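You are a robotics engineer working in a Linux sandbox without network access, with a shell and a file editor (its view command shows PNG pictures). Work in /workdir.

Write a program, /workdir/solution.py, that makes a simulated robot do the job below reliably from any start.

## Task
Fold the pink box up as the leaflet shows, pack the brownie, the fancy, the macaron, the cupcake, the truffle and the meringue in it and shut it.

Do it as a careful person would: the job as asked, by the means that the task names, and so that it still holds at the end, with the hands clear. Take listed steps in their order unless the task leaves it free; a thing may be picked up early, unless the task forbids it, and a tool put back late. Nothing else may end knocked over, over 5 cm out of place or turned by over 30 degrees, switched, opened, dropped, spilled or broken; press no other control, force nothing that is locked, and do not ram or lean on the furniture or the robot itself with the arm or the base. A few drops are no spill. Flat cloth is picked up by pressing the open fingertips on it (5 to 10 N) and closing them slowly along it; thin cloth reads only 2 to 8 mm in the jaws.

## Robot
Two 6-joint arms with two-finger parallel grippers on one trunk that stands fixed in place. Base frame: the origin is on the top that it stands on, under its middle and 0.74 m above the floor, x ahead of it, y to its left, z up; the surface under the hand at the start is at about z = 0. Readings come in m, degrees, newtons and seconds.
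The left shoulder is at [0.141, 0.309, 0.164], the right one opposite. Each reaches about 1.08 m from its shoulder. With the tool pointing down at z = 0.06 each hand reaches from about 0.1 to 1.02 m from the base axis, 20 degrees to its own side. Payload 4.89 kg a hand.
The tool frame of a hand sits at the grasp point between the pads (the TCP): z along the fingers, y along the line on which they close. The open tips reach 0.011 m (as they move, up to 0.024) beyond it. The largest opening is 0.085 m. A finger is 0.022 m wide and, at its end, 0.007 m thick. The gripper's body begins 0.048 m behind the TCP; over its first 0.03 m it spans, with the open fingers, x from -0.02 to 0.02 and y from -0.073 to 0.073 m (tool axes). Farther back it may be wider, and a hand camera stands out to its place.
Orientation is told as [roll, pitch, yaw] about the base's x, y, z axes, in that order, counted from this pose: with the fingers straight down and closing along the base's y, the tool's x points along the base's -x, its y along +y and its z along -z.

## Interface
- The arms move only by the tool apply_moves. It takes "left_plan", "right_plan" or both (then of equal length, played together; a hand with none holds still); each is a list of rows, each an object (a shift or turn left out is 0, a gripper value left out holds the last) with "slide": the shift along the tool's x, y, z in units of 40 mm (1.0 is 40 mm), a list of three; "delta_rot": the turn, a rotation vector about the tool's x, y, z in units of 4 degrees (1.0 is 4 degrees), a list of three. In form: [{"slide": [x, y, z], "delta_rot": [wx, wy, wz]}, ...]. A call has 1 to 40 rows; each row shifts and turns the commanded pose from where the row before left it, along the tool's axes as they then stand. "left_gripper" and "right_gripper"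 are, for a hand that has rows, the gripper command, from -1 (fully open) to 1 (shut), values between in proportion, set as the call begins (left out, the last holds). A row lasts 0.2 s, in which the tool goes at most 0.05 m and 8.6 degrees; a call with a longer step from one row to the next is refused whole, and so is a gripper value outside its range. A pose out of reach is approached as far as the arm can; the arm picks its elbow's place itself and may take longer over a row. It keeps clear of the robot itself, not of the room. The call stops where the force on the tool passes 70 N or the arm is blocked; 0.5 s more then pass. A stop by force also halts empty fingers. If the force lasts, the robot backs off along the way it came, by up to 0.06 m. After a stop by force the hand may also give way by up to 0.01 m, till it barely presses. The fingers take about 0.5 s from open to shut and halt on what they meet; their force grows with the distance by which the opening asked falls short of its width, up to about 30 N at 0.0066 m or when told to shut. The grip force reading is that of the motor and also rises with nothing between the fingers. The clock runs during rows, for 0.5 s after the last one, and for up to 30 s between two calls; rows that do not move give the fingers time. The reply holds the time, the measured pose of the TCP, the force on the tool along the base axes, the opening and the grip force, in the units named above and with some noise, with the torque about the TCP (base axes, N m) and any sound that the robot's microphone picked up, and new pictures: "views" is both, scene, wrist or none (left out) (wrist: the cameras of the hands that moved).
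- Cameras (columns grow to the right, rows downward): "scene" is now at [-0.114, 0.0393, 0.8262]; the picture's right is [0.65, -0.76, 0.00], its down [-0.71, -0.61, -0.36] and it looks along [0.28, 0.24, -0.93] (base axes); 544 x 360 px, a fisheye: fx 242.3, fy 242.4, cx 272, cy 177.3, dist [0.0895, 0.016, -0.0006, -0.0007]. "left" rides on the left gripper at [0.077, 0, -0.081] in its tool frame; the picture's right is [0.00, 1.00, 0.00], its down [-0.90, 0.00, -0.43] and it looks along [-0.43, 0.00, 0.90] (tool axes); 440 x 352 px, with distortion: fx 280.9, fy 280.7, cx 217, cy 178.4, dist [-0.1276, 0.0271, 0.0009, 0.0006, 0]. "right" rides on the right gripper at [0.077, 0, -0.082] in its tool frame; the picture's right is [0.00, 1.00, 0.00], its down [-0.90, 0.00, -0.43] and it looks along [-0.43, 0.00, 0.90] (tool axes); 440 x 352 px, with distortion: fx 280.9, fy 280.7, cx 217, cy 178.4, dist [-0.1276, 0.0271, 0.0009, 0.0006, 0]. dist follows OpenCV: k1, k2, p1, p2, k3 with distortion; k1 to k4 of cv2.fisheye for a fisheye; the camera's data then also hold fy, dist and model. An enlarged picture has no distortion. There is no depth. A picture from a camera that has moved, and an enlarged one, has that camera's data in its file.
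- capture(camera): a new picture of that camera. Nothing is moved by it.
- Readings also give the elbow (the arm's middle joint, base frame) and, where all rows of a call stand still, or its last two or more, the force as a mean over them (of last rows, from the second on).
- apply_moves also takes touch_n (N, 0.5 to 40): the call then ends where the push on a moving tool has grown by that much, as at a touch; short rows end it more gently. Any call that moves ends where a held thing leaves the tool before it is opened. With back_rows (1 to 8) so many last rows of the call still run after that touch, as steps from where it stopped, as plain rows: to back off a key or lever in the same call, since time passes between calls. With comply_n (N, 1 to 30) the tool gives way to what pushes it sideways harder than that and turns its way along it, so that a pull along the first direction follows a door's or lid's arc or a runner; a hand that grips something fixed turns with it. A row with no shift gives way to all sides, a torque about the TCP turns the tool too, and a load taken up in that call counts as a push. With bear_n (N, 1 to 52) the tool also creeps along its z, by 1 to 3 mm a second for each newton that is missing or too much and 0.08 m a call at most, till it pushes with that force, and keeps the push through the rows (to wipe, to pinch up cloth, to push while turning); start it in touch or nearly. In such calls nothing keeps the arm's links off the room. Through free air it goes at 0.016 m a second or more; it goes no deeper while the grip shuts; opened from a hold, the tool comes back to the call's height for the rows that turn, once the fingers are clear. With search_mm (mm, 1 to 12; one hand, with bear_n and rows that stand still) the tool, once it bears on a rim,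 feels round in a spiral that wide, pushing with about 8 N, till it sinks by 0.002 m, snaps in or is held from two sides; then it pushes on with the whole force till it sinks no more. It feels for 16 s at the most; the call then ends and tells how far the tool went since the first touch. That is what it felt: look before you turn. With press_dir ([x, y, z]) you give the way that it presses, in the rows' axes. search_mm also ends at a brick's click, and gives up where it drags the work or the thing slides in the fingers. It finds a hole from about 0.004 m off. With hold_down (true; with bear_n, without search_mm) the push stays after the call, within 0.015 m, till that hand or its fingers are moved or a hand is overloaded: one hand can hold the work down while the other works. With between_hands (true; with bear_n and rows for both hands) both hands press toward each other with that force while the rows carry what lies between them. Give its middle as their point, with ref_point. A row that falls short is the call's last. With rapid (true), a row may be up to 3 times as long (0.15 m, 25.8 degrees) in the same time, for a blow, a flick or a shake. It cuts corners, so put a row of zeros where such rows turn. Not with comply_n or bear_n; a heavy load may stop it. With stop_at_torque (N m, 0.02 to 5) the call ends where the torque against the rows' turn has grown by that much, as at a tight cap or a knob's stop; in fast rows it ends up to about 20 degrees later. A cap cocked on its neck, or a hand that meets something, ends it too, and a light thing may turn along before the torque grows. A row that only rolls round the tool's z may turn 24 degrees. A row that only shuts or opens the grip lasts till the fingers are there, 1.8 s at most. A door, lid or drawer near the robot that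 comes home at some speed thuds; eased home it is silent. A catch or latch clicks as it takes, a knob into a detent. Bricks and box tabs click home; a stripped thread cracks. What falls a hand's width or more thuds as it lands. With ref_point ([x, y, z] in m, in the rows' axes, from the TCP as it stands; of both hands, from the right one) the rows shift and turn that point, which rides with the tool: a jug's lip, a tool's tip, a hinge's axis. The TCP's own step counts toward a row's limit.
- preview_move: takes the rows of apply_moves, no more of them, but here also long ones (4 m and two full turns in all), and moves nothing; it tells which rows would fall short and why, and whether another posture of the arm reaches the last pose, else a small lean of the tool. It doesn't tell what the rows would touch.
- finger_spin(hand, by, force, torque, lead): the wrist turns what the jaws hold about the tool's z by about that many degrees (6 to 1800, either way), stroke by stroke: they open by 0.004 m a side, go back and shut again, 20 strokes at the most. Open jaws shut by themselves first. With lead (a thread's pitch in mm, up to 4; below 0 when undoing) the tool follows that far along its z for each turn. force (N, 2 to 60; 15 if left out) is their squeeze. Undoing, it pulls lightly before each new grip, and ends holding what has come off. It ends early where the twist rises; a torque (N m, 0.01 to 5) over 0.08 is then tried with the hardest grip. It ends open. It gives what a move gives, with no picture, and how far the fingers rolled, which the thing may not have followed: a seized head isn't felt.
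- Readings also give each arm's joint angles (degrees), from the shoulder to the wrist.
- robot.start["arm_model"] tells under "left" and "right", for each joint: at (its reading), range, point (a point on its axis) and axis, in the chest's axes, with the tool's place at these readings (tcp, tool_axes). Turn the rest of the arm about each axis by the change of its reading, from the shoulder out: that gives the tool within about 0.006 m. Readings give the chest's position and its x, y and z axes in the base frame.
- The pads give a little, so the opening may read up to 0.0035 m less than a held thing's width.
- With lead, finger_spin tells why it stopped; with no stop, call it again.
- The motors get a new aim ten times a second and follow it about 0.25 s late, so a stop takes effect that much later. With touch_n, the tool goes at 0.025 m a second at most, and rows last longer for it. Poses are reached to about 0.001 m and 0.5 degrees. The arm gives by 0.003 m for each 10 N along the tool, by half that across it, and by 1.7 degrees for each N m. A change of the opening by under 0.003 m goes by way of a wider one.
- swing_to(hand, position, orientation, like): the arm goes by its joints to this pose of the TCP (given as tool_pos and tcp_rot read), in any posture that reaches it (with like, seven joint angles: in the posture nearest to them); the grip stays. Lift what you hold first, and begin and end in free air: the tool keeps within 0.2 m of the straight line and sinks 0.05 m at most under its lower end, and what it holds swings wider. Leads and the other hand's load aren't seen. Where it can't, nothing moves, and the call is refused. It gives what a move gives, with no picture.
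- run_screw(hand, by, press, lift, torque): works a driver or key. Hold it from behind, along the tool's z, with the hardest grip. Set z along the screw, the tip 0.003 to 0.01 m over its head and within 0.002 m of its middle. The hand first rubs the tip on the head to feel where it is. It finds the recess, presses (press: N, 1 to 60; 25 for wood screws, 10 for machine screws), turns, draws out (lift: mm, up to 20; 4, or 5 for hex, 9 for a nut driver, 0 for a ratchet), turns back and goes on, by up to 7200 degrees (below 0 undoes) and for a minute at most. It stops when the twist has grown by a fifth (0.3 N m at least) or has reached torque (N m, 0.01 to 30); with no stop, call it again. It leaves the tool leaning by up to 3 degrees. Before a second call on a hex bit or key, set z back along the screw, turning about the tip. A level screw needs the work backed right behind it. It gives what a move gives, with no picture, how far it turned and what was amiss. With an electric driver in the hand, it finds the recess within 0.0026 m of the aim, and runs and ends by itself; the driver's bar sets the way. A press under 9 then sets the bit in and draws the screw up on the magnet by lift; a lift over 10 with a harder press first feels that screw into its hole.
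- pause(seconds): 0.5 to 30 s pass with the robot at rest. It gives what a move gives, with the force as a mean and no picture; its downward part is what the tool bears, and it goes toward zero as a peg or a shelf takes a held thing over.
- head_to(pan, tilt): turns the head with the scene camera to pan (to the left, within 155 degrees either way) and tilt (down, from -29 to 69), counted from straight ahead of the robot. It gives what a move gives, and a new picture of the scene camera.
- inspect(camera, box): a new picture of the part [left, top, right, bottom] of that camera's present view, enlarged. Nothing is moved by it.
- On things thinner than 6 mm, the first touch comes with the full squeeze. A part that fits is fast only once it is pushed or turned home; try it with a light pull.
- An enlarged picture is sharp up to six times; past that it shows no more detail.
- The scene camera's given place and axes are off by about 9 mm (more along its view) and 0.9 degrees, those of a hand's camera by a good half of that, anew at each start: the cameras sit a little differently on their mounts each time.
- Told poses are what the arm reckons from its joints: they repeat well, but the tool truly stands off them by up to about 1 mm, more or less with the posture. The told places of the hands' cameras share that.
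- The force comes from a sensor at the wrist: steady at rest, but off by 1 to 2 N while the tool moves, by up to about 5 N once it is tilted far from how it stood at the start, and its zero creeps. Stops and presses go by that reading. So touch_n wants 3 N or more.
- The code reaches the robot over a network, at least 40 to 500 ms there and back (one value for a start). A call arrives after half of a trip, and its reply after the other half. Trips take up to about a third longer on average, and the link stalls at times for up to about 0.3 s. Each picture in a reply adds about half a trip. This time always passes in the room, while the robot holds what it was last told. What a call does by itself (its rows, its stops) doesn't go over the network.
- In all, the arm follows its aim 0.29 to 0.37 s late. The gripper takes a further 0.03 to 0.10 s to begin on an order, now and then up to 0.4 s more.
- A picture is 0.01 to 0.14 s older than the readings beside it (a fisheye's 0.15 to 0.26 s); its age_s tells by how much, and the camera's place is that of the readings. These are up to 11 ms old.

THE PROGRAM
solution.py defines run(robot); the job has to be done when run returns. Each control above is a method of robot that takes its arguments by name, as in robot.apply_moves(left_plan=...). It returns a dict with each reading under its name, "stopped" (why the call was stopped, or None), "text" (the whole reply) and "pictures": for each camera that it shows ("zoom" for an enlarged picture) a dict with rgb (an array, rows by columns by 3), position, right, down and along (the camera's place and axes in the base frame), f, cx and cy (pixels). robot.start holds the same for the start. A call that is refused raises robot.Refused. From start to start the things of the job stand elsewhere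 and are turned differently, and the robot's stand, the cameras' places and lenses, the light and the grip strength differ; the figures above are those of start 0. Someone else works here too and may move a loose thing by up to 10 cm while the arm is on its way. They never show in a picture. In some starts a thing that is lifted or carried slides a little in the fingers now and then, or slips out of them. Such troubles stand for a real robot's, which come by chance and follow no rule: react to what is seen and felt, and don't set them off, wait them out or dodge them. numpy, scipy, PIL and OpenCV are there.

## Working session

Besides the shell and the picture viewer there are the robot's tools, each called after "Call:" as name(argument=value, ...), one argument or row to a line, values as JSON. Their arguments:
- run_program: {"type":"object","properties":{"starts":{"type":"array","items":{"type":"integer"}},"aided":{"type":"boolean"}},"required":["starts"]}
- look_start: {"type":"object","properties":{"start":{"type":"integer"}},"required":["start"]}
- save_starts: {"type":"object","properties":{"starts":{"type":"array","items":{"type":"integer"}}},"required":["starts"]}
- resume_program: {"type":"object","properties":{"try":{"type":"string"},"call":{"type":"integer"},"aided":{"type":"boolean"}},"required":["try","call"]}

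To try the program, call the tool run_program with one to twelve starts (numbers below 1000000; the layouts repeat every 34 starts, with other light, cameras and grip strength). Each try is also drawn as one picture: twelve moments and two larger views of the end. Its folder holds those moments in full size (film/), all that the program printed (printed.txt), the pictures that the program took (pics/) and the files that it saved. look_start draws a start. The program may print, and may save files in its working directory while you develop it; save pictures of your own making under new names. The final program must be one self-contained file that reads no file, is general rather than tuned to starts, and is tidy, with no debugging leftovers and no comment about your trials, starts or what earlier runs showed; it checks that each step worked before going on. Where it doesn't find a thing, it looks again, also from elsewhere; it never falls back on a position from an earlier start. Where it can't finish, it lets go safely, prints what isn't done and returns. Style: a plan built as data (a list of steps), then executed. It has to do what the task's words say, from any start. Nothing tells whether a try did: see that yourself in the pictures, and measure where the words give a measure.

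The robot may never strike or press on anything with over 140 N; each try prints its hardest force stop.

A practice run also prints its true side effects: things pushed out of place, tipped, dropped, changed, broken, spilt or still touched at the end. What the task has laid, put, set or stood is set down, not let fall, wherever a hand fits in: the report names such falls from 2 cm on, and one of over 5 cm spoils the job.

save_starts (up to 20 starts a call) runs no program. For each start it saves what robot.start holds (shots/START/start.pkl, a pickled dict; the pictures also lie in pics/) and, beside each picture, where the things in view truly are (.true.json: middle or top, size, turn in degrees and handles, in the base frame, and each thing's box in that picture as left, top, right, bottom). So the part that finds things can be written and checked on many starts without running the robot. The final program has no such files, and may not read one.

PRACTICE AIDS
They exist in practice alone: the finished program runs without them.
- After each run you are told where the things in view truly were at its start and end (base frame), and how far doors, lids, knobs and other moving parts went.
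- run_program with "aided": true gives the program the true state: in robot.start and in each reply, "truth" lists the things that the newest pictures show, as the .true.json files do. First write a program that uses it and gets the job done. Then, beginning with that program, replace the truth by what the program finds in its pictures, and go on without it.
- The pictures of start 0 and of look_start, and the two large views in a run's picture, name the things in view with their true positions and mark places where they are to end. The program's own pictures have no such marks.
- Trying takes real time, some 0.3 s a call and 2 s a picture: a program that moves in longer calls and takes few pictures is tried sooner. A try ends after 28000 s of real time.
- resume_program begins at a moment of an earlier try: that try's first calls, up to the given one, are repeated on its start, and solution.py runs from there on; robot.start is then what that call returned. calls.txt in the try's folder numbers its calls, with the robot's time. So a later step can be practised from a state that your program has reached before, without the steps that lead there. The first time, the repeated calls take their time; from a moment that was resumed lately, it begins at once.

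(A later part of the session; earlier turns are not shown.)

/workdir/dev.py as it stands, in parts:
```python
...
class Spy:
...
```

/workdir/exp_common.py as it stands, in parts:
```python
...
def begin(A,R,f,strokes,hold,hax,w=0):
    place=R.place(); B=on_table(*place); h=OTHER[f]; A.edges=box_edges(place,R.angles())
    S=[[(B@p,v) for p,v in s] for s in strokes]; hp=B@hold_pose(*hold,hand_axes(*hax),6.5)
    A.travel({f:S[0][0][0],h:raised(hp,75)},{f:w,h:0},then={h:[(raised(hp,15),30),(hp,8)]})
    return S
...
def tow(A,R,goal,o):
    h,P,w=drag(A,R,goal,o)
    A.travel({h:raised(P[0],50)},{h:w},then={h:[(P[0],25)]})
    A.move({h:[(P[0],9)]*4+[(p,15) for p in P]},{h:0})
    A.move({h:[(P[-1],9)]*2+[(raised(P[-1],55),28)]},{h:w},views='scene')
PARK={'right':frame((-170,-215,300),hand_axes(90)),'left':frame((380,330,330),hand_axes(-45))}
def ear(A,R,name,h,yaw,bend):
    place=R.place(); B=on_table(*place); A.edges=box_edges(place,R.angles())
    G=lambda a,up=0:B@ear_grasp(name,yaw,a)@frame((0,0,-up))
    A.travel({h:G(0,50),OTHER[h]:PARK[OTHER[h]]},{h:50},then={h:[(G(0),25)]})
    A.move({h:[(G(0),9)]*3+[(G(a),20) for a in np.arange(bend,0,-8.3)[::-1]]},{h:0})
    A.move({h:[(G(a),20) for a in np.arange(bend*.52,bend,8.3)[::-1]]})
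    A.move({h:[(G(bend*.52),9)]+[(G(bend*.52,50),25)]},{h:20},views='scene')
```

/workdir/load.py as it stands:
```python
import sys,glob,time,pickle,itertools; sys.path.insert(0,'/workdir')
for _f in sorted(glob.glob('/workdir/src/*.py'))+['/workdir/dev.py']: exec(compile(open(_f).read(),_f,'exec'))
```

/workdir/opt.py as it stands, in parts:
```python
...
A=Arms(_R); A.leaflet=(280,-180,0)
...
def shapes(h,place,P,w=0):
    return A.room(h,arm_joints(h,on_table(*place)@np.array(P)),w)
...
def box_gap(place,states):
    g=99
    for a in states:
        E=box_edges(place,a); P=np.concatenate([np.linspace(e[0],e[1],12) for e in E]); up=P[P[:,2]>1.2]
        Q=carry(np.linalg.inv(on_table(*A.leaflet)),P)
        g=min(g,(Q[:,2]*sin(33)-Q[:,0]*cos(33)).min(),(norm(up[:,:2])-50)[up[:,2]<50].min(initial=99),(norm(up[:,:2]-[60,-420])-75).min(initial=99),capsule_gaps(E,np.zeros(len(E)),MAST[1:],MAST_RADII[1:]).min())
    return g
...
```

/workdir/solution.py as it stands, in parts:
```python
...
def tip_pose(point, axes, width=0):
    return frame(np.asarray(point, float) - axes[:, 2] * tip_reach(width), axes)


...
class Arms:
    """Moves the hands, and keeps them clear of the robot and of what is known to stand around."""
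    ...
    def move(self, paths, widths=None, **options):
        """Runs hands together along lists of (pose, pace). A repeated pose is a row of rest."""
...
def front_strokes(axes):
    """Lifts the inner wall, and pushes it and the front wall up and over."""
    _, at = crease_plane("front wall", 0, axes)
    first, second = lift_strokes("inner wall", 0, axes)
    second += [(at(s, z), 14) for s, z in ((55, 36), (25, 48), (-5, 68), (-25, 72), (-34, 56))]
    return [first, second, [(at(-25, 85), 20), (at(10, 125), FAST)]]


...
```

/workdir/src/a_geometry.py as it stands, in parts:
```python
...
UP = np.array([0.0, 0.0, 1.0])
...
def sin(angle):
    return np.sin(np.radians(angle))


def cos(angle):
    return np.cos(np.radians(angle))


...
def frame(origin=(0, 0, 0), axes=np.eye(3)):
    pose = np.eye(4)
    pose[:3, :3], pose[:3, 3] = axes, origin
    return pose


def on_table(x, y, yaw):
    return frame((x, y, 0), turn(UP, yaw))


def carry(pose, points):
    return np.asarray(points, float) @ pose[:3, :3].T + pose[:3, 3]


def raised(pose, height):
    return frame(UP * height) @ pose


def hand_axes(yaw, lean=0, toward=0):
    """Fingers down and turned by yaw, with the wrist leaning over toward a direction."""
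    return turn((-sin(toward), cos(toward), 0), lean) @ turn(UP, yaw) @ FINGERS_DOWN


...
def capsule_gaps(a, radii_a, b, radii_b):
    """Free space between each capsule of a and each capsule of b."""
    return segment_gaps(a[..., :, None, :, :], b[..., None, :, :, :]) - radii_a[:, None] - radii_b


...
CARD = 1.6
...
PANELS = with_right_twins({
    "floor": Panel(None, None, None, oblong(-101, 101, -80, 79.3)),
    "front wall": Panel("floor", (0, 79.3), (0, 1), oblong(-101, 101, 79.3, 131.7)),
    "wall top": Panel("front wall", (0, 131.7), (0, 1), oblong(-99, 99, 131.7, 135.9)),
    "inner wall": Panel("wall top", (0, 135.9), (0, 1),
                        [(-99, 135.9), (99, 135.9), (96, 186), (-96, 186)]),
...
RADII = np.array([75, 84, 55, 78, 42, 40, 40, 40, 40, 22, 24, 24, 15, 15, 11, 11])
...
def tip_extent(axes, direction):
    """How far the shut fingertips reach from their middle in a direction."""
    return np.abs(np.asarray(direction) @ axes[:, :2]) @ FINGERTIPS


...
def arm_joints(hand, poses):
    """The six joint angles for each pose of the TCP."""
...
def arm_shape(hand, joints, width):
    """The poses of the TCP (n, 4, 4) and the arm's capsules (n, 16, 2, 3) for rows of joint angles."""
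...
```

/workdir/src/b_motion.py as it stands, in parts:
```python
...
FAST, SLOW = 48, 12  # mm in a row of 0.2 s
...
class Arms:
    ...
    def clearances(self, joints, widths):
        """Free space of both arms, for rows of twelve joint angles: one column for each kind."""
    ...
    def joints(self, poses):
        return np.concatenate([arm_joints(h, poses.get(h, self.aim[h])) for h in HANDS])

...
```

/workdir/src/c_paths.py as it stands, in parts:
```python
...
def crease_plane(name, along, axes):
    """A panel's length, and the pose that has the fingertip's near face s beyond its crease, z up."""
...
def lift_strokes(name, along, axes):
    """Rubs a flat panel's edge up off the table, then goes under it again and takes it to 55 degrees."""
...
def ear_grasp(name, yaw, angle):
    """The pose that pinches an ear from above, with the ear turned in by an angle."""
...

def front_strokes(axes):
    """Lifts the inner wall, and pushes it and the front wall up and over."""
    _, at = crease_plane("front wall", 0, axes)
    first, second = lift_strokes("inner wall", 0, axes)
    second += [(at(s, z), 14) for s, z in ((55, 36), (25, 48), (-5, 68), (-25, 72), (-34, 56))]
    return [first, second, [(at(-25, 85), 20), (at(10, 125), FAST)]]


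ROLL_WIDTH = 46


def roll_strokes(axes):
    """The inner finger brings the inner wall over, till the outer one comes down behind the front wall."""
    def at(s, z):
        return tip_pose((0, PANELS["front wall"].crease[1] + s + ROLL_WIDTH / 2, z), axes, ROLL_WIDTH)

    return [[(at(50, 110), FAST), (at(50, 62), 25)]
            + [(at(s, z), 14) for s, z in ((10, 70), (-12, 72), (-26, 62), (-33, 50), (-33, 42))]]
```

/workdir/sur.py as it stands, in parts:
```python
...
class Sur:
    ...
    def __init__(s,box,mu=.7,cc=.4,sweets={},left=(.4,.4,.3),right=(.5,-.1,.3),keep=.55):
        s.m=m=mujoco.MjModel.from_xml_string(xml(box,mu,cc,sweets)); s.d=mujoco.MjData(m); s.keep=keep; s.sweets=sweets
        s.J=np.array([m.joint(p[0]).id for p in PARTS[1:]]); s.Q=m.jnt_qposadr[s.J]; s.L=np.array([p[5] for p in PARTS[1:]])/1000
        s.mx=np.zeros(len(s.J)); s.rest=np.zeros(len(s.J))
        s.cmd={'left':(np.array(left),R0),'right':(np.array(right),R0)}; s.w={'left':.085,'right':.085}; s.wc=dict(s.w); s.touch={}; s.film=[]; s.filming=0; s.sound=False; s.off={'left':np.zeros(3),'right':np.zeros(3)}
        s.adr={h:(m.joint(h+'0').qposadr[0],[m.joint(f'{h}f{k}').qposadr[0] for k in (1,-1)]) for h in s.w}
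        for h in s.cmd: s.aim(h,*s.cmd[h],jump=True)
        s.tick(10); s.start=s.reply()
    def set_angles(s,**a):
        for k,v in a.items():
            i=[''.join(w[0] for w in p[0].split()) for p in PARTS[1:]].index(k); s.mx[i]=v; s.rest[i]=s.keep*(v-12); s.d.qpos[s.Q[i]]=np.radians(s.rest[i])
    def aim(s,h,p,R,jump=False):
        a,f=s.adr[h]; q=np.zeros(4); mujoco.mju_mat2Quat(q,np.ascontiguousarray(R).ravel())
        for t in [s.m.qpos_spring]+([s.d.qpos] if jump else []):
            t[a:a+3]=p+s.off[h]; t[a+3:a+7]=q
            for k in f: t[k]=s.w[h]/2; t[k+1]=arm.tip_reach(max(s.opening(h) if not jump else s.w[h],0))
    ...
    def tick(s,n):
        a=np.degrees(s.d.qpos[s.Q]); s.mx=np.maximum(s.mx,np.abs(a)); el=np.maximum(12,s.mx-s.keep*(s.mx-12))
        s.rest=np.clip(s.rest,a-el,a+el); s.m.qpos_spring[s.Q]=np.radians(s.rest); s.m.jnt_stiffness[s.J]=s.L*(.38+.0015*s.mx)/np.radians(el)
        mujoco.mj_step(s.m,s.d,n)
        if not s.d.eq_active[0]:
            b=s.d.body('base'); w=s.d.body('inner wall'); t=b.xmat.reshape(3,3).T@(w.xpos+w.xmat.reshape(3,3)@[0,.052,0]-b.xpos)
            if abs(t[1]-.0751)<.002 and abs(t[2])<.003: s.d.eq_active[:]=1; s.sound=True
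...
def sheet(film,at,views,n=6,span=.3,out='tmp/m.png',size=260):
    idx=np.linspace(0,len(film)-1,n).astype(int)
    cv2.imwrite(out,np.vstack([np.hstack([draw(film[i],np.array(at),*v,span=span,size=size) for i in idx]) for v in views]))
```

```bash
cd /workdir && cat > tmp/c2.py <<'E'
import sys; sys.path.insert(0,'/workdir')
from opt import *; from arm import NAMES
for pl in ((80,-188,5),(83,-219,7)):
 for p in ((-170,-215,300),(-250,-260,300),(-300,-330,300),(-330,-420,300),(400,-560,380),(300,-720,380),(150,-760,380)):
  o=[]
  for k in ('left back ear','right back ear'):
    g,C=shapes('left',pl,[ear_grasp(k,270,a) for a in range(0,141,10)]); q=arm_joints('right',frame(p,hand_axes(90 if p[0]<0 else 0))[None]); G=capsule_gaps(C,RADII,arm_shape('right',q,0)[1],RADII).min(0); i=G.argmin(); o.append((round(G.min()),NAMES[i//16],NAMES[i%16]))
  print(p,q[0,:3],o)
E
python3 tmp/c2.py
```

```text
(-170, -215, 300) [112.5 -30.3 118.7] [(53, 'back', 'base'), (-11, 'back', 'shoulder')]
(-250, -260, 300) [130.1 -23.5 115.2] [(53, 'back', 'base'), (1, 'back', 'shoulder')]
(-300, -330, 300) [144.8 -20.  113.1] [(53, 'back', 'base'), (2, 'back', 'base')]
(-330, -420, 300) [159.9 -17.1 111.2] [(53, 'back', 'base'), (2, 'back', 'base')]
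(400, -560, 380) [-43.8 -20.  101.4] [(-104, 'back', 'shoulder'), (-16, 'w1', 'upper')]
(300, -720, 380) [-71.8 -17.6  99.8] [(-66, 'back', 'shoulder'), (2, 'back', 'base')]
(150, -760, 380) [-97.6 -22.3 102.8] [(-8, 'w2', 'upper'), (2, 'back', 'base')]
(-170, -215, 300) [112.5 -30.3 118.7] [(39, 'back', 'base'), (-46, 'back', 'shoulder')]
(-250, -260, 300) [130.1 -23.5 115.2] [(39, 'back', 'base'), (-34, 'back', 'shoulder')]
(-300, -330, 300) [144.8 -20.  113.1] [(39, 'back', 'base'), (-29, 'back', 'base')]
(-330, -420, 300) [159.9 -17.1 111.2] [(39, 'back', 'base'), (-29, 'back', 'base')]
(400, -560, 380) [-43.8 -20.  101.4] [(-103, 'back', 'shoulder'), (-48, 'w1', 'upper')]
(300, -720, 380) [-71.8 -17.6  99.8] [(-91, 'back', 'shoulder'), (-29, 'back', 'base')]
(150, -760, 380) [-97.6 -22.3 102.8] [(-29, 'w2', 'upper'), (-29, 'back', 'base')]
```

```bash
cd /workdir && sed -i 's/1:14/0:14/g' opt.py && sed -i "s/^PARK=.*/PARK={'right':frame((-250,-260,300),hand_axes(110)),'left':frame((380,330,330),hand_axes(-45))}/" exp_common.py && cat > tmp/c2.py <<'E'
import sys; sys.path.insert(0,'/workdir')
from opt import *; exec(open('exp_common.py').read())
for B in ((108,-210,-20),(112,-200,-18),(120,-200,-14)):
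  c=carry(on_table(*B),(-105,-78,0)); T=frame(c)@on_table(0,0,-9)@frame(-c)@on_table(*B); pl=(*T[:2,3].round(),B[2]-9)
  print(pl,box_gap(pl,[S3]),A.clearances([A.joints({'left':on_table(*pl)@ear_grasp('right back ear',270,a),'right':PARK['right']}) for a in range(0,141,10)],{'left':10,'right':30}).min(0))
E
python3 tmp/c2.py
```

```text
(np.float64(112.0), np.float64(-230.0), -29) -4.7121168610276065 [ 27.  -22.6  99.   91.1 224.3  99.   35.5]
(np.float64(117.0), np.float64(-220.0), -27) -5.417252642621978 [ 30.6 -22.6  99.   91.1 224.3  99.   37.3]
(np.float64(126.0), np.float64(-220.0), -23) -5.472266544168857 [ 38.3 -22.6  99.   91.1 224.3  99.   23.4]
```

```bash
cd /workdir && cat > e3.py <<'E'
def run(robot):
    R=Spy(robot); A=Arms(R); A.leaflet=(349,-258,-14); R.capture(camera='scene')
    H=hand_axes; TW=[(tip_pose((101,0,30),H(a)),46,0) for a in (90,270)]
    ear(A,R,'left back ear','left',270,140)
    tow(A,R,np.array([108,-222,-27]),TW)
    ear(A,R,'right back ear','left',270,140)
    tow(A,R,np.array([108,-210,-20]),TW)
    f='left'; S=begin(A,R,f,front_strokes(H(270)),(-20,-20),(0,45,180)); R.capture(camera='scene')
    A.move({f:S[0]}); A.move({f:S[1][:7]})
    for s in S[1][7:11]: A.move({f:[s]})
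E
cat src/*.py dev.py exp_common.py e3.py > solution.py
```

```text
(no output)
```

Call:
resume_program(
  try="runs/024_start3",
  call=23,
  aided=true,
)

```text
start 3: the program ran to its end; ended at 139 s after 23 calls; force stops 0; side effects: cake box is still touched; picture: runs/025_start3/film.png
truly, at the start (base frame, m): pink box middle [0.152, -0.25, 0.001], turned 178.0 degrees; brownie middle [0.348, 0.095, 0.011], turned -62.0 degrees; pink box inside top [0.152, -0.251, 0.002], turned 178.0 degrees; fancy middle [0.019, 0.157, 0.012], turned -146.0 degrees; macaron middle [0.381, 0.004, 0.012], turned 34.0 degrees; cupcake middle [0.42, 0.401, 0.018], turned -161.0 degrees; meringue middle [0.462, 0.159, 0.016], turned -152.0 degrees; leaflet middle [0.443, -0.281, 0.133], turned -104.0 degrees; plug middle [0.25, 0.34, 0.014], turned -168.0 degrees; pink box left front ear middle [0.283, -0.149, 0.001], turned to -0.0 degrees (shut 90.0, open 0.0); pink box left side middle [0.279, -0.255, 0.001], turned to 0.0 degrees (shut 90.0, open 0.0)
truly, at the end (base frame, m): pink box middle [0.107, -0.21, 0.001], turned 160.0 degrees; brownie middle [0.348, 0.095, 0.011], turned -62.0 degrees; pink box inside top [0.107, -0.211, 0.002], turned 160.0 degrees; fancy middle [0.019, 0.157, 0.012], turned -146.0 degrees; truffle middle [0.148, 0.302, 0.013], turned -97.0 degrees; pink box right side middle [0.003, -0.171, 0.025], turned to 67.6 degrees (shut 90.0, open 0.0); pink box right back ear middle [-0.007, -0.265, 0.034], turned to 59.6 degrees (shut 90.0, open 0.0); pink box back wall middle [0.071, -0.309, 0.001], turned to 0.2 degrees (shut 90.0, open 0.0); pink box front wall middle [0.144, -0.111, 0.008], turned to 15.8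 degrees (shut 90.0, open 0.0); pink box inner wall middle [0.158, -0.074, 0.04], turned to 49.0 degrees (shut 90.0, open 0.0); pink box wall top middle [0.153, -0.086, 0.016], turned to 0.1 degrees (shut 90.0, open 0.0); pink box left front ear middle [0.221, -0.153, 0.034], turned to 58.5 degrees (shut 90.0, open 0.0); pink box left back ear middle [0.158, -0.322, 0.034], turned to 66.8 degrees (shut 90.0, open 0.0); pink box left side middle [0.211, -0.248, 0.025], turned to 68.3 degrees (shut 90.0, open 0.0); pink box lid middle [0.036, -0.405, 0.001], turned to -0.1 degrees (shut 90.0, open 0.0); pink box left lid wing middle [0.145, -0.449, 0.001], turned to 0.1 degrees (shut 90.0, open 0.0)
truly, parts that move: pink box left front ear turns from 90 (shut) to 0 (open) degrees: -0 at the start, -0 to 115.9 on the way, 58.5 at the end; pink box left side turns from 90 (shut) to 0 (open) degrees: 0 at the start, 0 to 89.9 on the way, 68.3 at the end; pink box right side turns from 90 (shut) to 0 (open) degrees: 68.4 at the start, 67.6 to 84.7 on the way, 67.6 at the end; pink box right front ear turns from 90 (shut) to 0 (open) degrees: 0 at the start, 0 to 117.4 on the way, 59.5 at the end; pink box left back ear turns from 90 (shut) to 0 (open) degrees: -0.1 at the start, -0.1 to 131.8 on the way, 66.8 at the end; pink box front wall turns from 90 (shut) to 0 (open) degrees: 0 at the start, 0 to 31.3 on the way, 15.8 at the end; pink box right back ear turns from 90 (shut) to 0 (open) degrees: -0.1 at the start, -0.1 to 127.5 on the way, 59.6 at the end; pink box back wall turns from 90 (shut) to 0 (open) degrees: 0 at the start, -0.1 to 0.2 on the way, 0.2 at the end
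82 L35 o50 F[0,-1,0] R35 o20 F[0,0,0] B[ 83. -219. 7.] t0 ls=69 lfe=56 rs=68 fw=1
87 L20 o3 F[0,-2,2] R o20 F[0,0,0] B[ 97. -203. -1.] t0 lbe=132 ls=84 lfe=56 rs=68
90 L9 o2 F[0,-1,2] R o20 F[0,0,0] B[ 96. -203. -2.] t0 lbe=64 ls=81 lfe=56 rs=68
91 L3 o20 F[0,-1,0] R o20 F[0,0,0] B[ 96. -203. -2.] t0 lbe=64 ls=69 lfe=56 rs=68
drag left 19 [ 196.9 -206.5   54.2]
94 L10 o46 F[-1,-1,0] R o20 F[0,0,0] B[ 96. -203. -2.] t0 ls=69 lbe=64 lfe=56 rfe=57 rs=68
98 L12 o2 F[1,1,4] R o20 F[0,0,0] B[ 109. -221. -27.] t0 ls=90 lbe=66 lfe=56 rfe=57 rs=68
100 L4 o46 F[0,-1,-1] R o20 F[1,0,0] B[ 109. -221. -27.] t0 ls=69 lbe=67 lfe=56 rfe=57 rs=68
102 L8 o50 F[-1,0,0] R8 o20 F[0,0,0] B[ 109. -221. -27.] t0 rs=68 lbe=67 rfe=57 ls=69
108 L20 o3 F[0,-2,3] R o20 F[0,0,0] B[ 98. -192. -14.] t0 rbe=128 rs=85 rfe=57 lbe=67 ls=69 lfe=56
110 L9 o2 F[0,0,3] R o20 F[0,0,0] B[ 100. -192. -14.] t0 rbe=60 rs=82 lbe=67 rfe=57 ls=69
112 L3 o20 F[0,0,-1] R o20 F[0,0,0] B[ 100. -192. -14.] t0 rbe=60 rs=69 lbe=67 rfe=57 ls=69
drag left 19 [ 198.  -216.4   54.2]
114 L10 o46 F[-1,-1,0] R o20 F[0,0,-1] B[ 100. -192. -14.] t0 ls=69 lbe=67 lfe=56 rfe=57 rbe=60 rs=69
118 L9 o2 F[-1,2,4] R o20 F[0,0,0] B[ 108. -209. -20.] t0 ls=89 lbe=67 lfe=56 rfe=57 rbe=60 rs=68
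120 L4 o46 F[0,0,0] R o20 F[0,0,-1] B[ 108. -210. -20.] t0 ls=69 lbe=67 lfe=56 rfe=57 rbe=60 rs=68
125 L21 o0 F[0,-1,0] R21 o0 F[0,-8,26] B[ 108. -209. -20.] t0 rs=68 rbe=60 rfe=57 lbe=67 ls=69 lfe=56
131 L24 o0 F[0,0,0] R o0 F[-2,-9,27] B[ 107. -210. -20.] t0 iw=11 rs=68 rbe=60 rfe=57 lbe=67 lfe=56 ls=69
134 L9 o0 F[0,3,0] R o0 F[-2,-8,27] B[ 107. -210. -20.] t0 iw=45 wt=14 rs=68 rbe=60 lfe=56 rfe=57 lbe=67 ls=69
135 L2 o0 F[2,2,0] R o0 F[-2,-8,26] B[ 107. -210. -20.] t0 iw=72 wt=13 fw=7 rs=68 rbe=60 rfe=57 lfe=56 lbe=67 ls=69
136 L3 o0 F[2,3,2] R o0 F[-2,-8,27] B[ 107. -210. -20.] t0 iw=97 wt=13 fw=31 rs=69 rbe=60 rfe=78 lfe=77 lbe=67 ls=70
137 L3 o0 F[0,-1,0] R o0 F[-2,-7,26] B[ 107. -210. -20.] t0 rs=68 iw=49 fw=16 rbe=60 rfe=60 lfe=59 lbe=67 ls=68
139 L2 o0 F[-1,-1,-1] R o0 F[-2,-7,26] B[ 107. -210. -20.] t0 rs=68 rbe=60 fw=16 iw=49 lfe=58 rfe=60 lbe=67 ls=68
```

```bash
cd /workdir
tail -9 runs/025_start3/calls.txt; sed -i 's/s.L\*(.38+.0015\*s.mx)/s.L*(.55+s.hard*s.mx)/; s/s.keep=keep;/s.keep=keep; s.hard=0;/' sur.py && cat > tmp/s4.py <<'E'
import sys; sys.path.insert(0,'/workdir')
from load import *; import sur
def hold(A,x,y,ax): 
    p=tip_pose((x,y,CARD+tip_extent(ax,UP)-8),ax); A.move({'right':[(raised(A.aim['right'],80),FAST),(raised(p,80),FAST),(p,20)]},{'right':0})
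for mu,cc,hard in ((.7,.4,0),(1,.4,0),(1,.6,-.0005)):
    S=sur.Sur((0,0,0),mu=mu,cc=cc,left=(0,.2,.2),right=(0,-.1,.1)); S.hard=hard; S.set_angles(ls=137,rs=137,lfe=116,rfe=116,lbe=130,rbe=130); R=Spy(S,True); A=Arms(R)
    hold(A,0,-40,hand_axes(90,45,270))
    st=front_strokes(hand_axes(270)); A.move({'left':st[0][:1]},{'left':0}); R.quiet=False; f='left'
    A.move({f:st[0]}); A.move({f:st[1][:7]})
    for s in st[1][7:10]: A.move({f:[s]})
E
python3 tmp/s4.py | cut -d' ' -f4,12-
```

```text
38 120.3 s apply_moves
39 125.3 s apply_moves
40 125.4 s capture
41 131.0 s apply_moves
42 133.6 s apply_moves
43 134.7 s apply_moves
44 136.1 s apply_moves
45 137.4 s apply_moves
46 138.6 s apply_movesTraceback (most recent call last):
  File "/workdir/tmp/s4.py", line 7, in <module>
    hold(A,0,-40,hand_axes(90,45,270))
    ~~~~^^^^^^^^^^^^^^^^^^^^^^^^^^^^^^
  File "/workdir/tmp/s4.py", line 4, in hold
    p=tip_pose((x,y,CARD+tip_extent(ax,UP)-8),ax); A.move({'right':[(raised(A.aim['right'],80),FAST),(raised(p,80),FAST),(p,20)]},{'right':0})
                                                   ~~~~~~^^^^^^^^^^^^^^^^^^^^^^^^^^^^^^^^^^^^^^^^^^^^^^^^^^^^^^^^^^^^^^^^^^^^^^^^^^^^^^^^^^^^^
  File "/workdir/src/b_motion.py", line 63, in move
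    raise Trouble(f"a move was cut short: {self.reply['stopped'] or 'out of reach'}")
load.Trouble: a move was cut short: force
```

```bash
cd /workdir && sed -i 's/hold(A,0,-40,hand_axes(90,45,270))/hold(A,0,-40,hand_axes(270,30,270))/' tmp/s4.py && python3 tmp/s4.py | cut -d' ' -f4,11-
```

```text
F[0,0,0] -0.1] t0 ls=69 rs=69 lfe=57 rfe=57 lbe=65 rbe=65
F[0,0,0] -0.1] t0 ls=69 rs=69 lfe=57 rfe=57 lbe=65 rbe=65
F[0,0,0] -0.1] t0 ls=69 rs=69 lfe=57 rfe=57 lbe=65 rbe=65
F[0,0,0] -0.1] t0 ls=69 rs=69 lfe=57 rfe=57 lbe=65 rbe=65
F[0,0,0] -0.1] t0 ls=69 rs=69 lfe=57 rfe=57 lbe=65 rbe=65
F[0,0,0] 0.] t0 ls=69 rs=69 lfe=57 rfe=57 lbe=65 rbe=65 iw=11
F[0,11,10] t0 ls=69 rs=69 lfe=57 rfe=57 lbe=65 rbe=65 wt=8 iw=43
F[0,2,2] t0 ls=69 rs=69 lfe=57 rfe=57 lbe=65 rbe=65 fw=1 wt=12 iw=74
F[0,3,1] t0 ls=68 rs=68 lfe=69 rfe=69 lbe=65 rbe=65 fw=20 wt=21 iw=89
F[0,2,2] t0 ls=70 rs=70 lfe=77 rfe=77 lbe=65 rbe=65 fw=58 wt=16 iw=73
F[0,0,0] t0 ls=69 rs=69 lfe=57 rfe=57 lbe=65 rbe=65
F[0,0,0] t0 ls=69 rs=69 lfe=57 rfe=57 lbe=65 rbe=65
F[0,0,0] t0 ls=69 rs=69 lfe=57 rfe=57 lbe=65 rbe=65
F[0,0,0] t0 ls=69 rs=69 lfe=57 rfe=57 lbe=65 rbe=65
F[0,0,0] t0 ls=69 rs=69 lfe=57 rfe=57 lbe=65 rbe=65
```

```bash
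cd /workdir && python3 - <<'E'
s=open('/workdir/src/c_paths.py').read()
a=s.index('def front_strokes')
s=s[:a]+'''def front_strokes(axes):
    """Lifts the inner wall's edge, then stands it and the front wall up as one."""
    first, second = lift_strokes("inner wall", 0, axes)
    _, at = crease_plane("front wall", 0, axes)
    arc = [(at(100 * cos(a), 100 * sin(a) - a / 5), SLOW) for a in range(6, 85, 6)]
    return [first, second[:1] + arc, [(at(40, 90), 16), (at(80, 105), 25)]]


ROLL_WIDTH = 32


def roll_strokes(yaw):
    """One open finger rolls the inner wall over while the other one backs the front wall."""
    def at(s, z, lean):
        axes = hand_axes(yaw, lean, 90)
        to_middle = ROLL_WIDTH / 2 * np.array([0, -cos(lean), sin(lean)])
        return tip_pose((0, PANELS["front wall"].crease[1] + s, z) + to_middle, axes, ROLL_WIDTH)

    return [[(at(125, 110, 28), FAST), (at(125, 48, 28), 32)]
            + [(at(s, z, 28), 14) for s, z in ((75, 66), (30, 78), (8, 72), (4, 60), (4, 50), (1, 44))],
            [(at(1, z, lean), 6) for z, lean in ((40, 20), (34, 10), (26, 0), (12, 0))]]


'''
open('/workdir/src/c_paths.py','w').write(s)
E
cat > tmp/s4.py <<'E'
import sys; sys.path.insert(0,'/workdir')
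from load import *; import sur
def hold(A,x,y,ax): 
    p=tip_pose((x,y,CARD+tip_extent(ax,UP)-8),ax); A.move({'right':[(raised(A.aim['right'],80),FAST),(raised(p,80),FAST),(p,20)]},{'right':0})
for mu,cc in ((.8,.25),(.8,.6),(.8,.4)):
  try:
    S=sur.Sur((0,0,0),mu=mu,cc=cc,left=(0,.2,.2),right=(0,-.1,.1)); S.set_angles(ls=137,rs=137,lfe=116,rfe=116,lbe=130,rbe=130,iw=32); R=Spy(S,True); A=Arms(R)
    hold(A,0,-40,hand_axes(270,30,270))
    st=front_strokes(hand_axes(270)); A.move({'left':st[0][:1]+st[0][-2:]},{'left':0}); R.quiet=False; f='left'
    A.move({f:st[1]}); A.move({f:st[2]})
    st=roll_strokes(0); R.quiet=True; A.move({f:st[0][:2]},{f:ROLL_WIDTH}); R.quiet=False; S.filming=1
    A.move({f:st[0][2:]})
    for s in st[1]: A.move({f:[s]})
    A.move({f:[(A.aim[f],9)]*3,'right':[(raised(A.aim['right'],30),30)]},{f:0})
  except Trouble as e: print(e)
sur.sheet(S.film,(0,.1,.06),[(0,0)],span=.22,n=14,size=200)
im=cv2.imread('tmp/m.png'); cv2.imwrite('tmp/m.png',np.vstack([im[:,:1400],im[:,1400:]]))
E
python3 tmp/s4.py | sed 's/R.*B\[/B[/; s/lbe.*rbe=..//'
```

```text
13 L17 o0 F[0,2,2] B[-0. -1. 0.] t0 ls=64 rs=64 lfe=71 rfe=71  fw=55 wt=29 iw=34
14 L4 o0 F[0,0,0] B[-0. -1. 0.] t0 ls=68 rs=68 lfe=58 rfe=58  fw=23 wt=9 iw=13
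21 L13 o32 F[0,0,0] B[-0. -1. 0.] t0 ls=69 rs=69 lfe=57 rfe=57  fw=23 wt=9 iw=13
22 L2 o32 F[0,0,0] B[-0. -1. 0.] t0 ls=69 rs=69 lfe=57 rfe=57  fw=23 wt=9 iw=13
24 L2 o32 F[0,0,0] B[-0. -1. 0.] t0 ls=69 rs=69 lfe=57 rfe=57  fw=23 wt=9 iw=13
25 L2 o32 F[0,0,0] B[-0. -1. 0.] t0 ls=69 rs=69 lfe=57 rfe=57  fw=23 wt=9 iw=13
26 L3 o32 F[0,0,0] B[-0. -1. 0.] t0 ls=69 rs=69 lfe=57 rfe=57  fw=23 wt=9 iw=13
27 L3 o0 F[0,0,0] B[-0. -1. 0.] t0 ls=69 rs=69 lfe=57 rfe=57  fw=23 wt=9 iw=13
13 L17 o0 F[0,2,2] B[-0. -1. 0.] t0 ls=61 rs=61 lfe=70 rfe=70  fw=55 wt=30 iw=34
14 L4 o0 F[0,0,0] B[-0. -1. 0.] t0 ls=68 rs=68 lfe=58 rfe=58  fw=23 wt=9 iw=13
21 L13 o32 F[0,0,0] B[-0. -1. 0.] t0 ls=69 rs=69 lfe=57 rfe=57  fw=23 wt=9 iw=13
22 L2 o32 F[0,0,0] B[-0. -1. 0.] t0 ls=69 rs=69 lfe=57 rfe=57  fw=23 wt=9 iw=13
24 L2 o32 F[0,0,0] B[-0. -1. 0.] t0 ls=69 rs=69 lfe=57 rfe=57  fw=23 wt=9 iw=13
25 L2 o32 F[0,0,0] B[-0. -1. 0.] t0 ls=69 rs=69 lfe=57 rfe=57  fw=23 wt=9 iw=13
26 L3 o32 F[0,0,0] B[-0. -1. 0.] t0 ls=69 rs=69 lfe=57 rfe=57  fw=23 wt=9 iw=13
27 L3 o0 F[0,0,0] B[-0. -1. 0.] t0 ls=69 rs=69 lfe=57 rfe=57  fw=23 wt=9 iw=13
13 L17 o0 F[0,2,2] B[-0. -1. 0.] t0 ls=63 rs=63 lfe=71 rfe=71  fw=55 wt=29 iw=34
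14 L4 o0 F[0,0,0] B[-0. -1. 0.] t0 ls=68 rs=68 lfe=58 rfe=58  fw=23 wt=9 iw=13
21 L13 o32 F[0,0,0] B[-0. -1. 0.] t0 ls=69 rs=69 lfe=57 rfe=57  fw=23 wt=9 iw=13
22 L2 o32 F[0,0,0] B[-0. -1. 0.] t0 ls=69 rs=69 lfe=57 rfe=57  fw=23 wt=9 iw=13
24 L2 o32 F[0,0,0] B[-0. -1. 0.] t0 ls=69 rs=69 lfe=57 rfe=57  fw=23 wt=9 iw=13
25 L2 o32 F[0,0,0] B[-0. -1. 0.] t0 ls=69 rs=69 lfe=57 rfe=57  fw=23 wt=9 iw=13
26 L3 o32 F[0,0,0] B[-0. -1. 0.] t0 ls=69 rs=69 lfe=57 rfe=57  fw=23 wt=9 iw=13
27 L3 o0 F[0,0,0] B[-0. -1. 0.] t0 ls=69 rs=69 lfe=57 rfe=57  fw=23 wt=9 iw=13
```

```bash
cd /workdir && python3 - <<'E'
s=open('/workdir/src/c_paths.py').read()
s=s.replace('''for a in range(6, 85, 6)]
    return [first, second[:1] + arc, [(at(40, 90), 16), (at(80, 105), 25)]]''','''for a in range(6, 37, 6)]
    return [first, second[:1] + arc + [(at(45, 50), 14), (at(1, 42), 14)],
            [(at(90, 70), 20), (at(100, 100), FAST)]]''')
s=s.replace("(at(125, 48, 28), 32)","(at(130, 32, 28), 32)").replace("((75, 66), (30, 78), (8, 72)","((85, 45), (50, 66), (25, 76), (8, 72)")
open('/workdir/src/c_paths.py','w').write(s)
E
python3 tmp/s4.py | sed 's/R.*B\[/B[/; s/lbe.*rbe=..//'
```

```text
13 L16 o0 F[0,1,2] B[-0. -1. 0.] t0 ls=70 rs=70 lfe=75 rfe=75  fw=6 wt=68 iw=66
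15 L6 o0 F[0,0,0] B[-0. -1. 0.] t0 ls=69 rs=69 lfe=57 rfe=57  fw=4 wt=32 iw=30
22 L14 o32 F[0,0,0] B[-0. -1. 0.] t0 ls=69 rs=69 lfe=57 rfe=57  fw=4 wt=32 iw=30
23 L2 o32 F[0,0,0] B[-0. -1. 0.] t0 ls=69 rs=69 lfe=57 rfe=57  fw=4 wt=32 iw=30
24 L2 o32 F[0,0,0] B[-0. -1. 0.] t0 ls=69 rs=69 lfe=57 rfe=57  fw=4 wt=32 iw=30
25 L2 o32 F[0,0,0] B[-0. -1. 0.] t0 ls=69 rs=69 lfe=57 rfe=57  fw=4 wt=32 iw=30
27 L3 o32 F[0,0,0] B[-0. -1. 0.] t0 ls=69 rs=69 lfe=57 rfe=57  fw=4 wt=32 iw=30
28 L3 o0 F[0,0,0] B[-0. -1. 0.] t0 ls=69 rs=69 lfe=57 rfe=57  fw=4 wt=32 iw=30
13 L16 o0 F[0,1,2] B[-0. -1. 0.] t0 ls=72 rs=72 lfe=77 rfe=77  fw=8 wt=69 iw=66
15 L6 o0 F[0,0,0] B[-0. -1. 0.] t0 ls=69 rs=69 lfe=57 rfe=57  fw=5 wt=32 iw=30
22 L14 o32 F[0,0,0] B[-0. -1. 0.] t0 ls=69 rs=69 lfe=57 rfe=57  fw=5 wt=32 iw=30
23 L2 o32 F[0,0,0] B[-0. -1. 0.] t0 ls=69 rs=69 lfe=57 rfe=57  fw=5 wt=32 iw=30
24 L2 o32 F[0,0,0] B[-0. -1. 0.] t0 ls=69 rs=69 lfe=57 rfe=57  fw=5 wt=32 iw=30
25 L2 o32 F[0,0,0] B[-0. -1. 0.] t0 ls=69 rs=69 lfe=57 rfe=57  fw=5 wt=32 iw=30
27 L3 o32 F[0,0,0] B[-0. -1. 0.] t0 ls=69 rs=69 lfe=57 rfe=57  fw=5 wt=32 iw=30
28 L3 o0 F[0,0,0] B[-0. -1. 0.] t0 ls=69 rs=69 lfe=57 rfe=57  fw=5 wt=32 iw=30
13 L16 o0 F[0,1,2] B[-0. -1. 0.] t0 ls=71 rs=71 lfe=75 rfe=75  fw=6 wt=69 iw=66
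15 L6 o0 F[0,0,0] B[-0. -1. 0.] t0 ls=69 rs=69 lfe=57 rfe=57  fw=4 wt=32 iw=30
22 L14 o32 F[0,0,0] B[-0. -1. 0.] t0 ls=69 rs=69 lfe=57 rfe=57  fw=4 wt=32 iw=30
23 L2 o32 F[0,0,0] B[-0. -1. 0.] t0 ls=69 rs=69 lfe=57 rfe=57  fw=4 wt=32 iw=30
24 L2 o32 F[0,0,0] B[-0. -1. 0.] t0 ls=69 rs=69 lfe=57 rfe=57  fw=4 wt=32 iw=30
25 L2 o32 F[0,0,0] B[-0. -1. 0.] t0 ls=69 rs=69 lfe=57 rfe=57  fw=4 wt=32 iw=30
27 L3 o32 F[0,0,0] B[-0. -1. 0.] t0 ls=69 rs=69 lfe=57 rfe=57  fw=4 wt=32 iw=30
28 L3 o0 F[0,0,0] B[-0. -1. 0.] t0 ls=69 rs=69 lfe=57 rfe=57  fw=4 wt=32 iw=30
```

View /workdir/tmp/m.png

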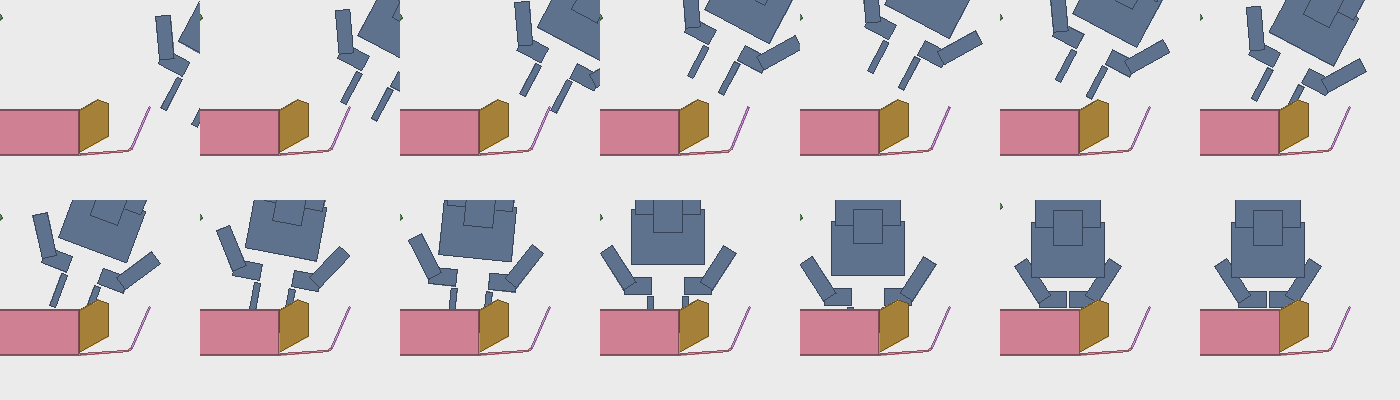

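```bash
cd /workdir && python3 - <<'E'
s=open('/workdir/src/c_paths.py').read()
s=s.replace("range(6, 37, 6)]","range(6, 73, 6)]").replace("[(at(45, 50), 14), (at(1, 42), 14)]","[(at(29, 28), 16), (at(1, 40), 10)]")
open('/workdir/src/c_paths.py','w').write(s)
E
python3 tmp/s4.py | sed 's/R.*B\[/B[/; s/lbe.*rbe=..//'
```

```text
14 L23 o0 F[0,2,2] B[-0. -1. 0.] t0 ls=71 rs=71 lfe=90 rfe=90  fw=26 wt=63 iw=76
16 L6 o0 F[0,0,0] B[-0. -1. 0.] t0 ls=69 rs=69 lfe=58 rfe=58  fw=17 wt=29 iw=36
23 L14 o32 F[0,2,2] B[-0. -1. 0.] t0 ls=72 rs=72 lfe=88 rfe=88  fw=24 wt=62 iw=74
24 L2 o32 F[0,2,2] B[-0. -1. 0.] t0 ls=71 rs=71 lfe=88 rfe=88  fw=22 wt=64 iw=76
26 L2 o32 F[0,1,2] B[-0. -1. 0.] t0 ls=71 rs=71 lfe=88 rfe=88  fw=19 wt=67 iw=80
27 L2 o32 F[0,0,2] B[-0. -1. 0.] t0 ls=71 rs=71 lfe=88 rfe=88  fw=16 wt=70 iw=86
28 L3 o32 F[0,1,2] B[-0. -1. 0.] t0 ls=69 rs=69 lfe=84 rfe=84  fw=12 wt=74 iw=99
29 L3 o0 F[0,0,0] B[ 0. -1. -0.] t0 ls=68 rs=68 lfe=57 rfe=57  fw=17 wt=34 iw=48
14 L23 o0 F[0,3,2] B[-0. -1. 0.] t0 ls=69 rs=69 lfe=94 rfe=94  fw=28 wt=64 iw=75
16 L6 o0 F[0,0,0] B[-0. -1. 0.] t0 ls=69 rs=69 lfe=58 rfe=58  fw=17 wt=29 iw=36
23 L14 o32 F[0,2,2] B[-0. -1. 0.] t0 ls=74 rs=74 lfe=88 rfe=88  fw=25 wt=62 iw=73
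24 L2 o32 F[0,2,2] B[-0. -1. 0.] t0 ls=73 rs=73 lfe=88 rfe=88  fw=22 wt=64 iw=75
26 L2 o32 F[0,1,2] B[-0. -1. 0.] t0 ls=74 rs=74 lfe=88 rfe=88  fw=19 wt=67 iw=79
27 L2 o32 F[0,0,2] B[-0. -1. 0.] t0 ls=74 rs=74 lfe=88 rfe=88  fw=16 wt=71 iw=85
28 L3 o32 F[0,1,3] B[-0. -1. 0.] t0 ls=72 rs=72 lfe=85 rfe=85  fw=12 wt=77 iw=96
29 L3 o0 F[0,0,0] B[ 0. -1. 0.] t0 ls=68 rs=68 lfe=57 rfe=57  fw=17 wt=37 iw=46
14 L23 o0 F[0,3,2] B[-0. -1. 0.] t0 ls=70 rs=70 lfe=90 rfe=90  fw=26 wt=64 iw=75
16 L6 o0 F[0,0,0] B[-0. -1. 0.] t0 ls=69 rs=69 lfe=58 rfe=58  fw=17 wt=29 iw=36
23 L14 o32 F[0,2,2] B[-0. -1. 0.] t0 ls=72 rs=72 lfe=88 rfe=88  fw=24 wt=62 iw=74
24 L2 o32 F[0,2,2] B[-0. -1. 0.] t0 ls=72 rs=72 lfe=88 rfe=88  fw=22 wt=64 iw=76
26 L2 o32 F[0,1,2] B[-0. -1. 0.] t0 ls=72 rs=72 lfe=88 rfe=88  fw=19 wt=67 iw=80
27 L2 o32 F[0,0,2] B[-0. -1. 0.] t0 ls=73 rs=73 lfe=88 rfe=88  fw=15 wt=70 iw=86
28 L3 o32 F[0,1,3] B[-0. -1. 0.] t0 ls=71 rs=71 lfe=84 rfe=84  fw=12 wt=74 iw=99
29 L3 o0 F[0,0,0] B[-0. -1. -0.] t0 ls=68 rs=68 lfe=57 rfe=57  fw=17 wt=35 iw=48
```

```bash
cd /workdir && ls && wc -l src/*.py dev.py exp_common.py e3.py opt.py sur.py
```

```text
arm.py
cam.py
dev.py
e1.py
e2.py
e3.py
exp_common.py
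kin.py
lib0.py
load.py
mont.py
opt.py
pics
runs
search.py
shots
solution.py
src
start0
sur.py
tmp
  237 src/a_geometry.py
  147 src/b_motion.py
   69 src/c_paths.py
   30 dev.py
   40 exp_common.py
   10 e3.py
   56 opt.py
  150 sur.py
  739 total
```

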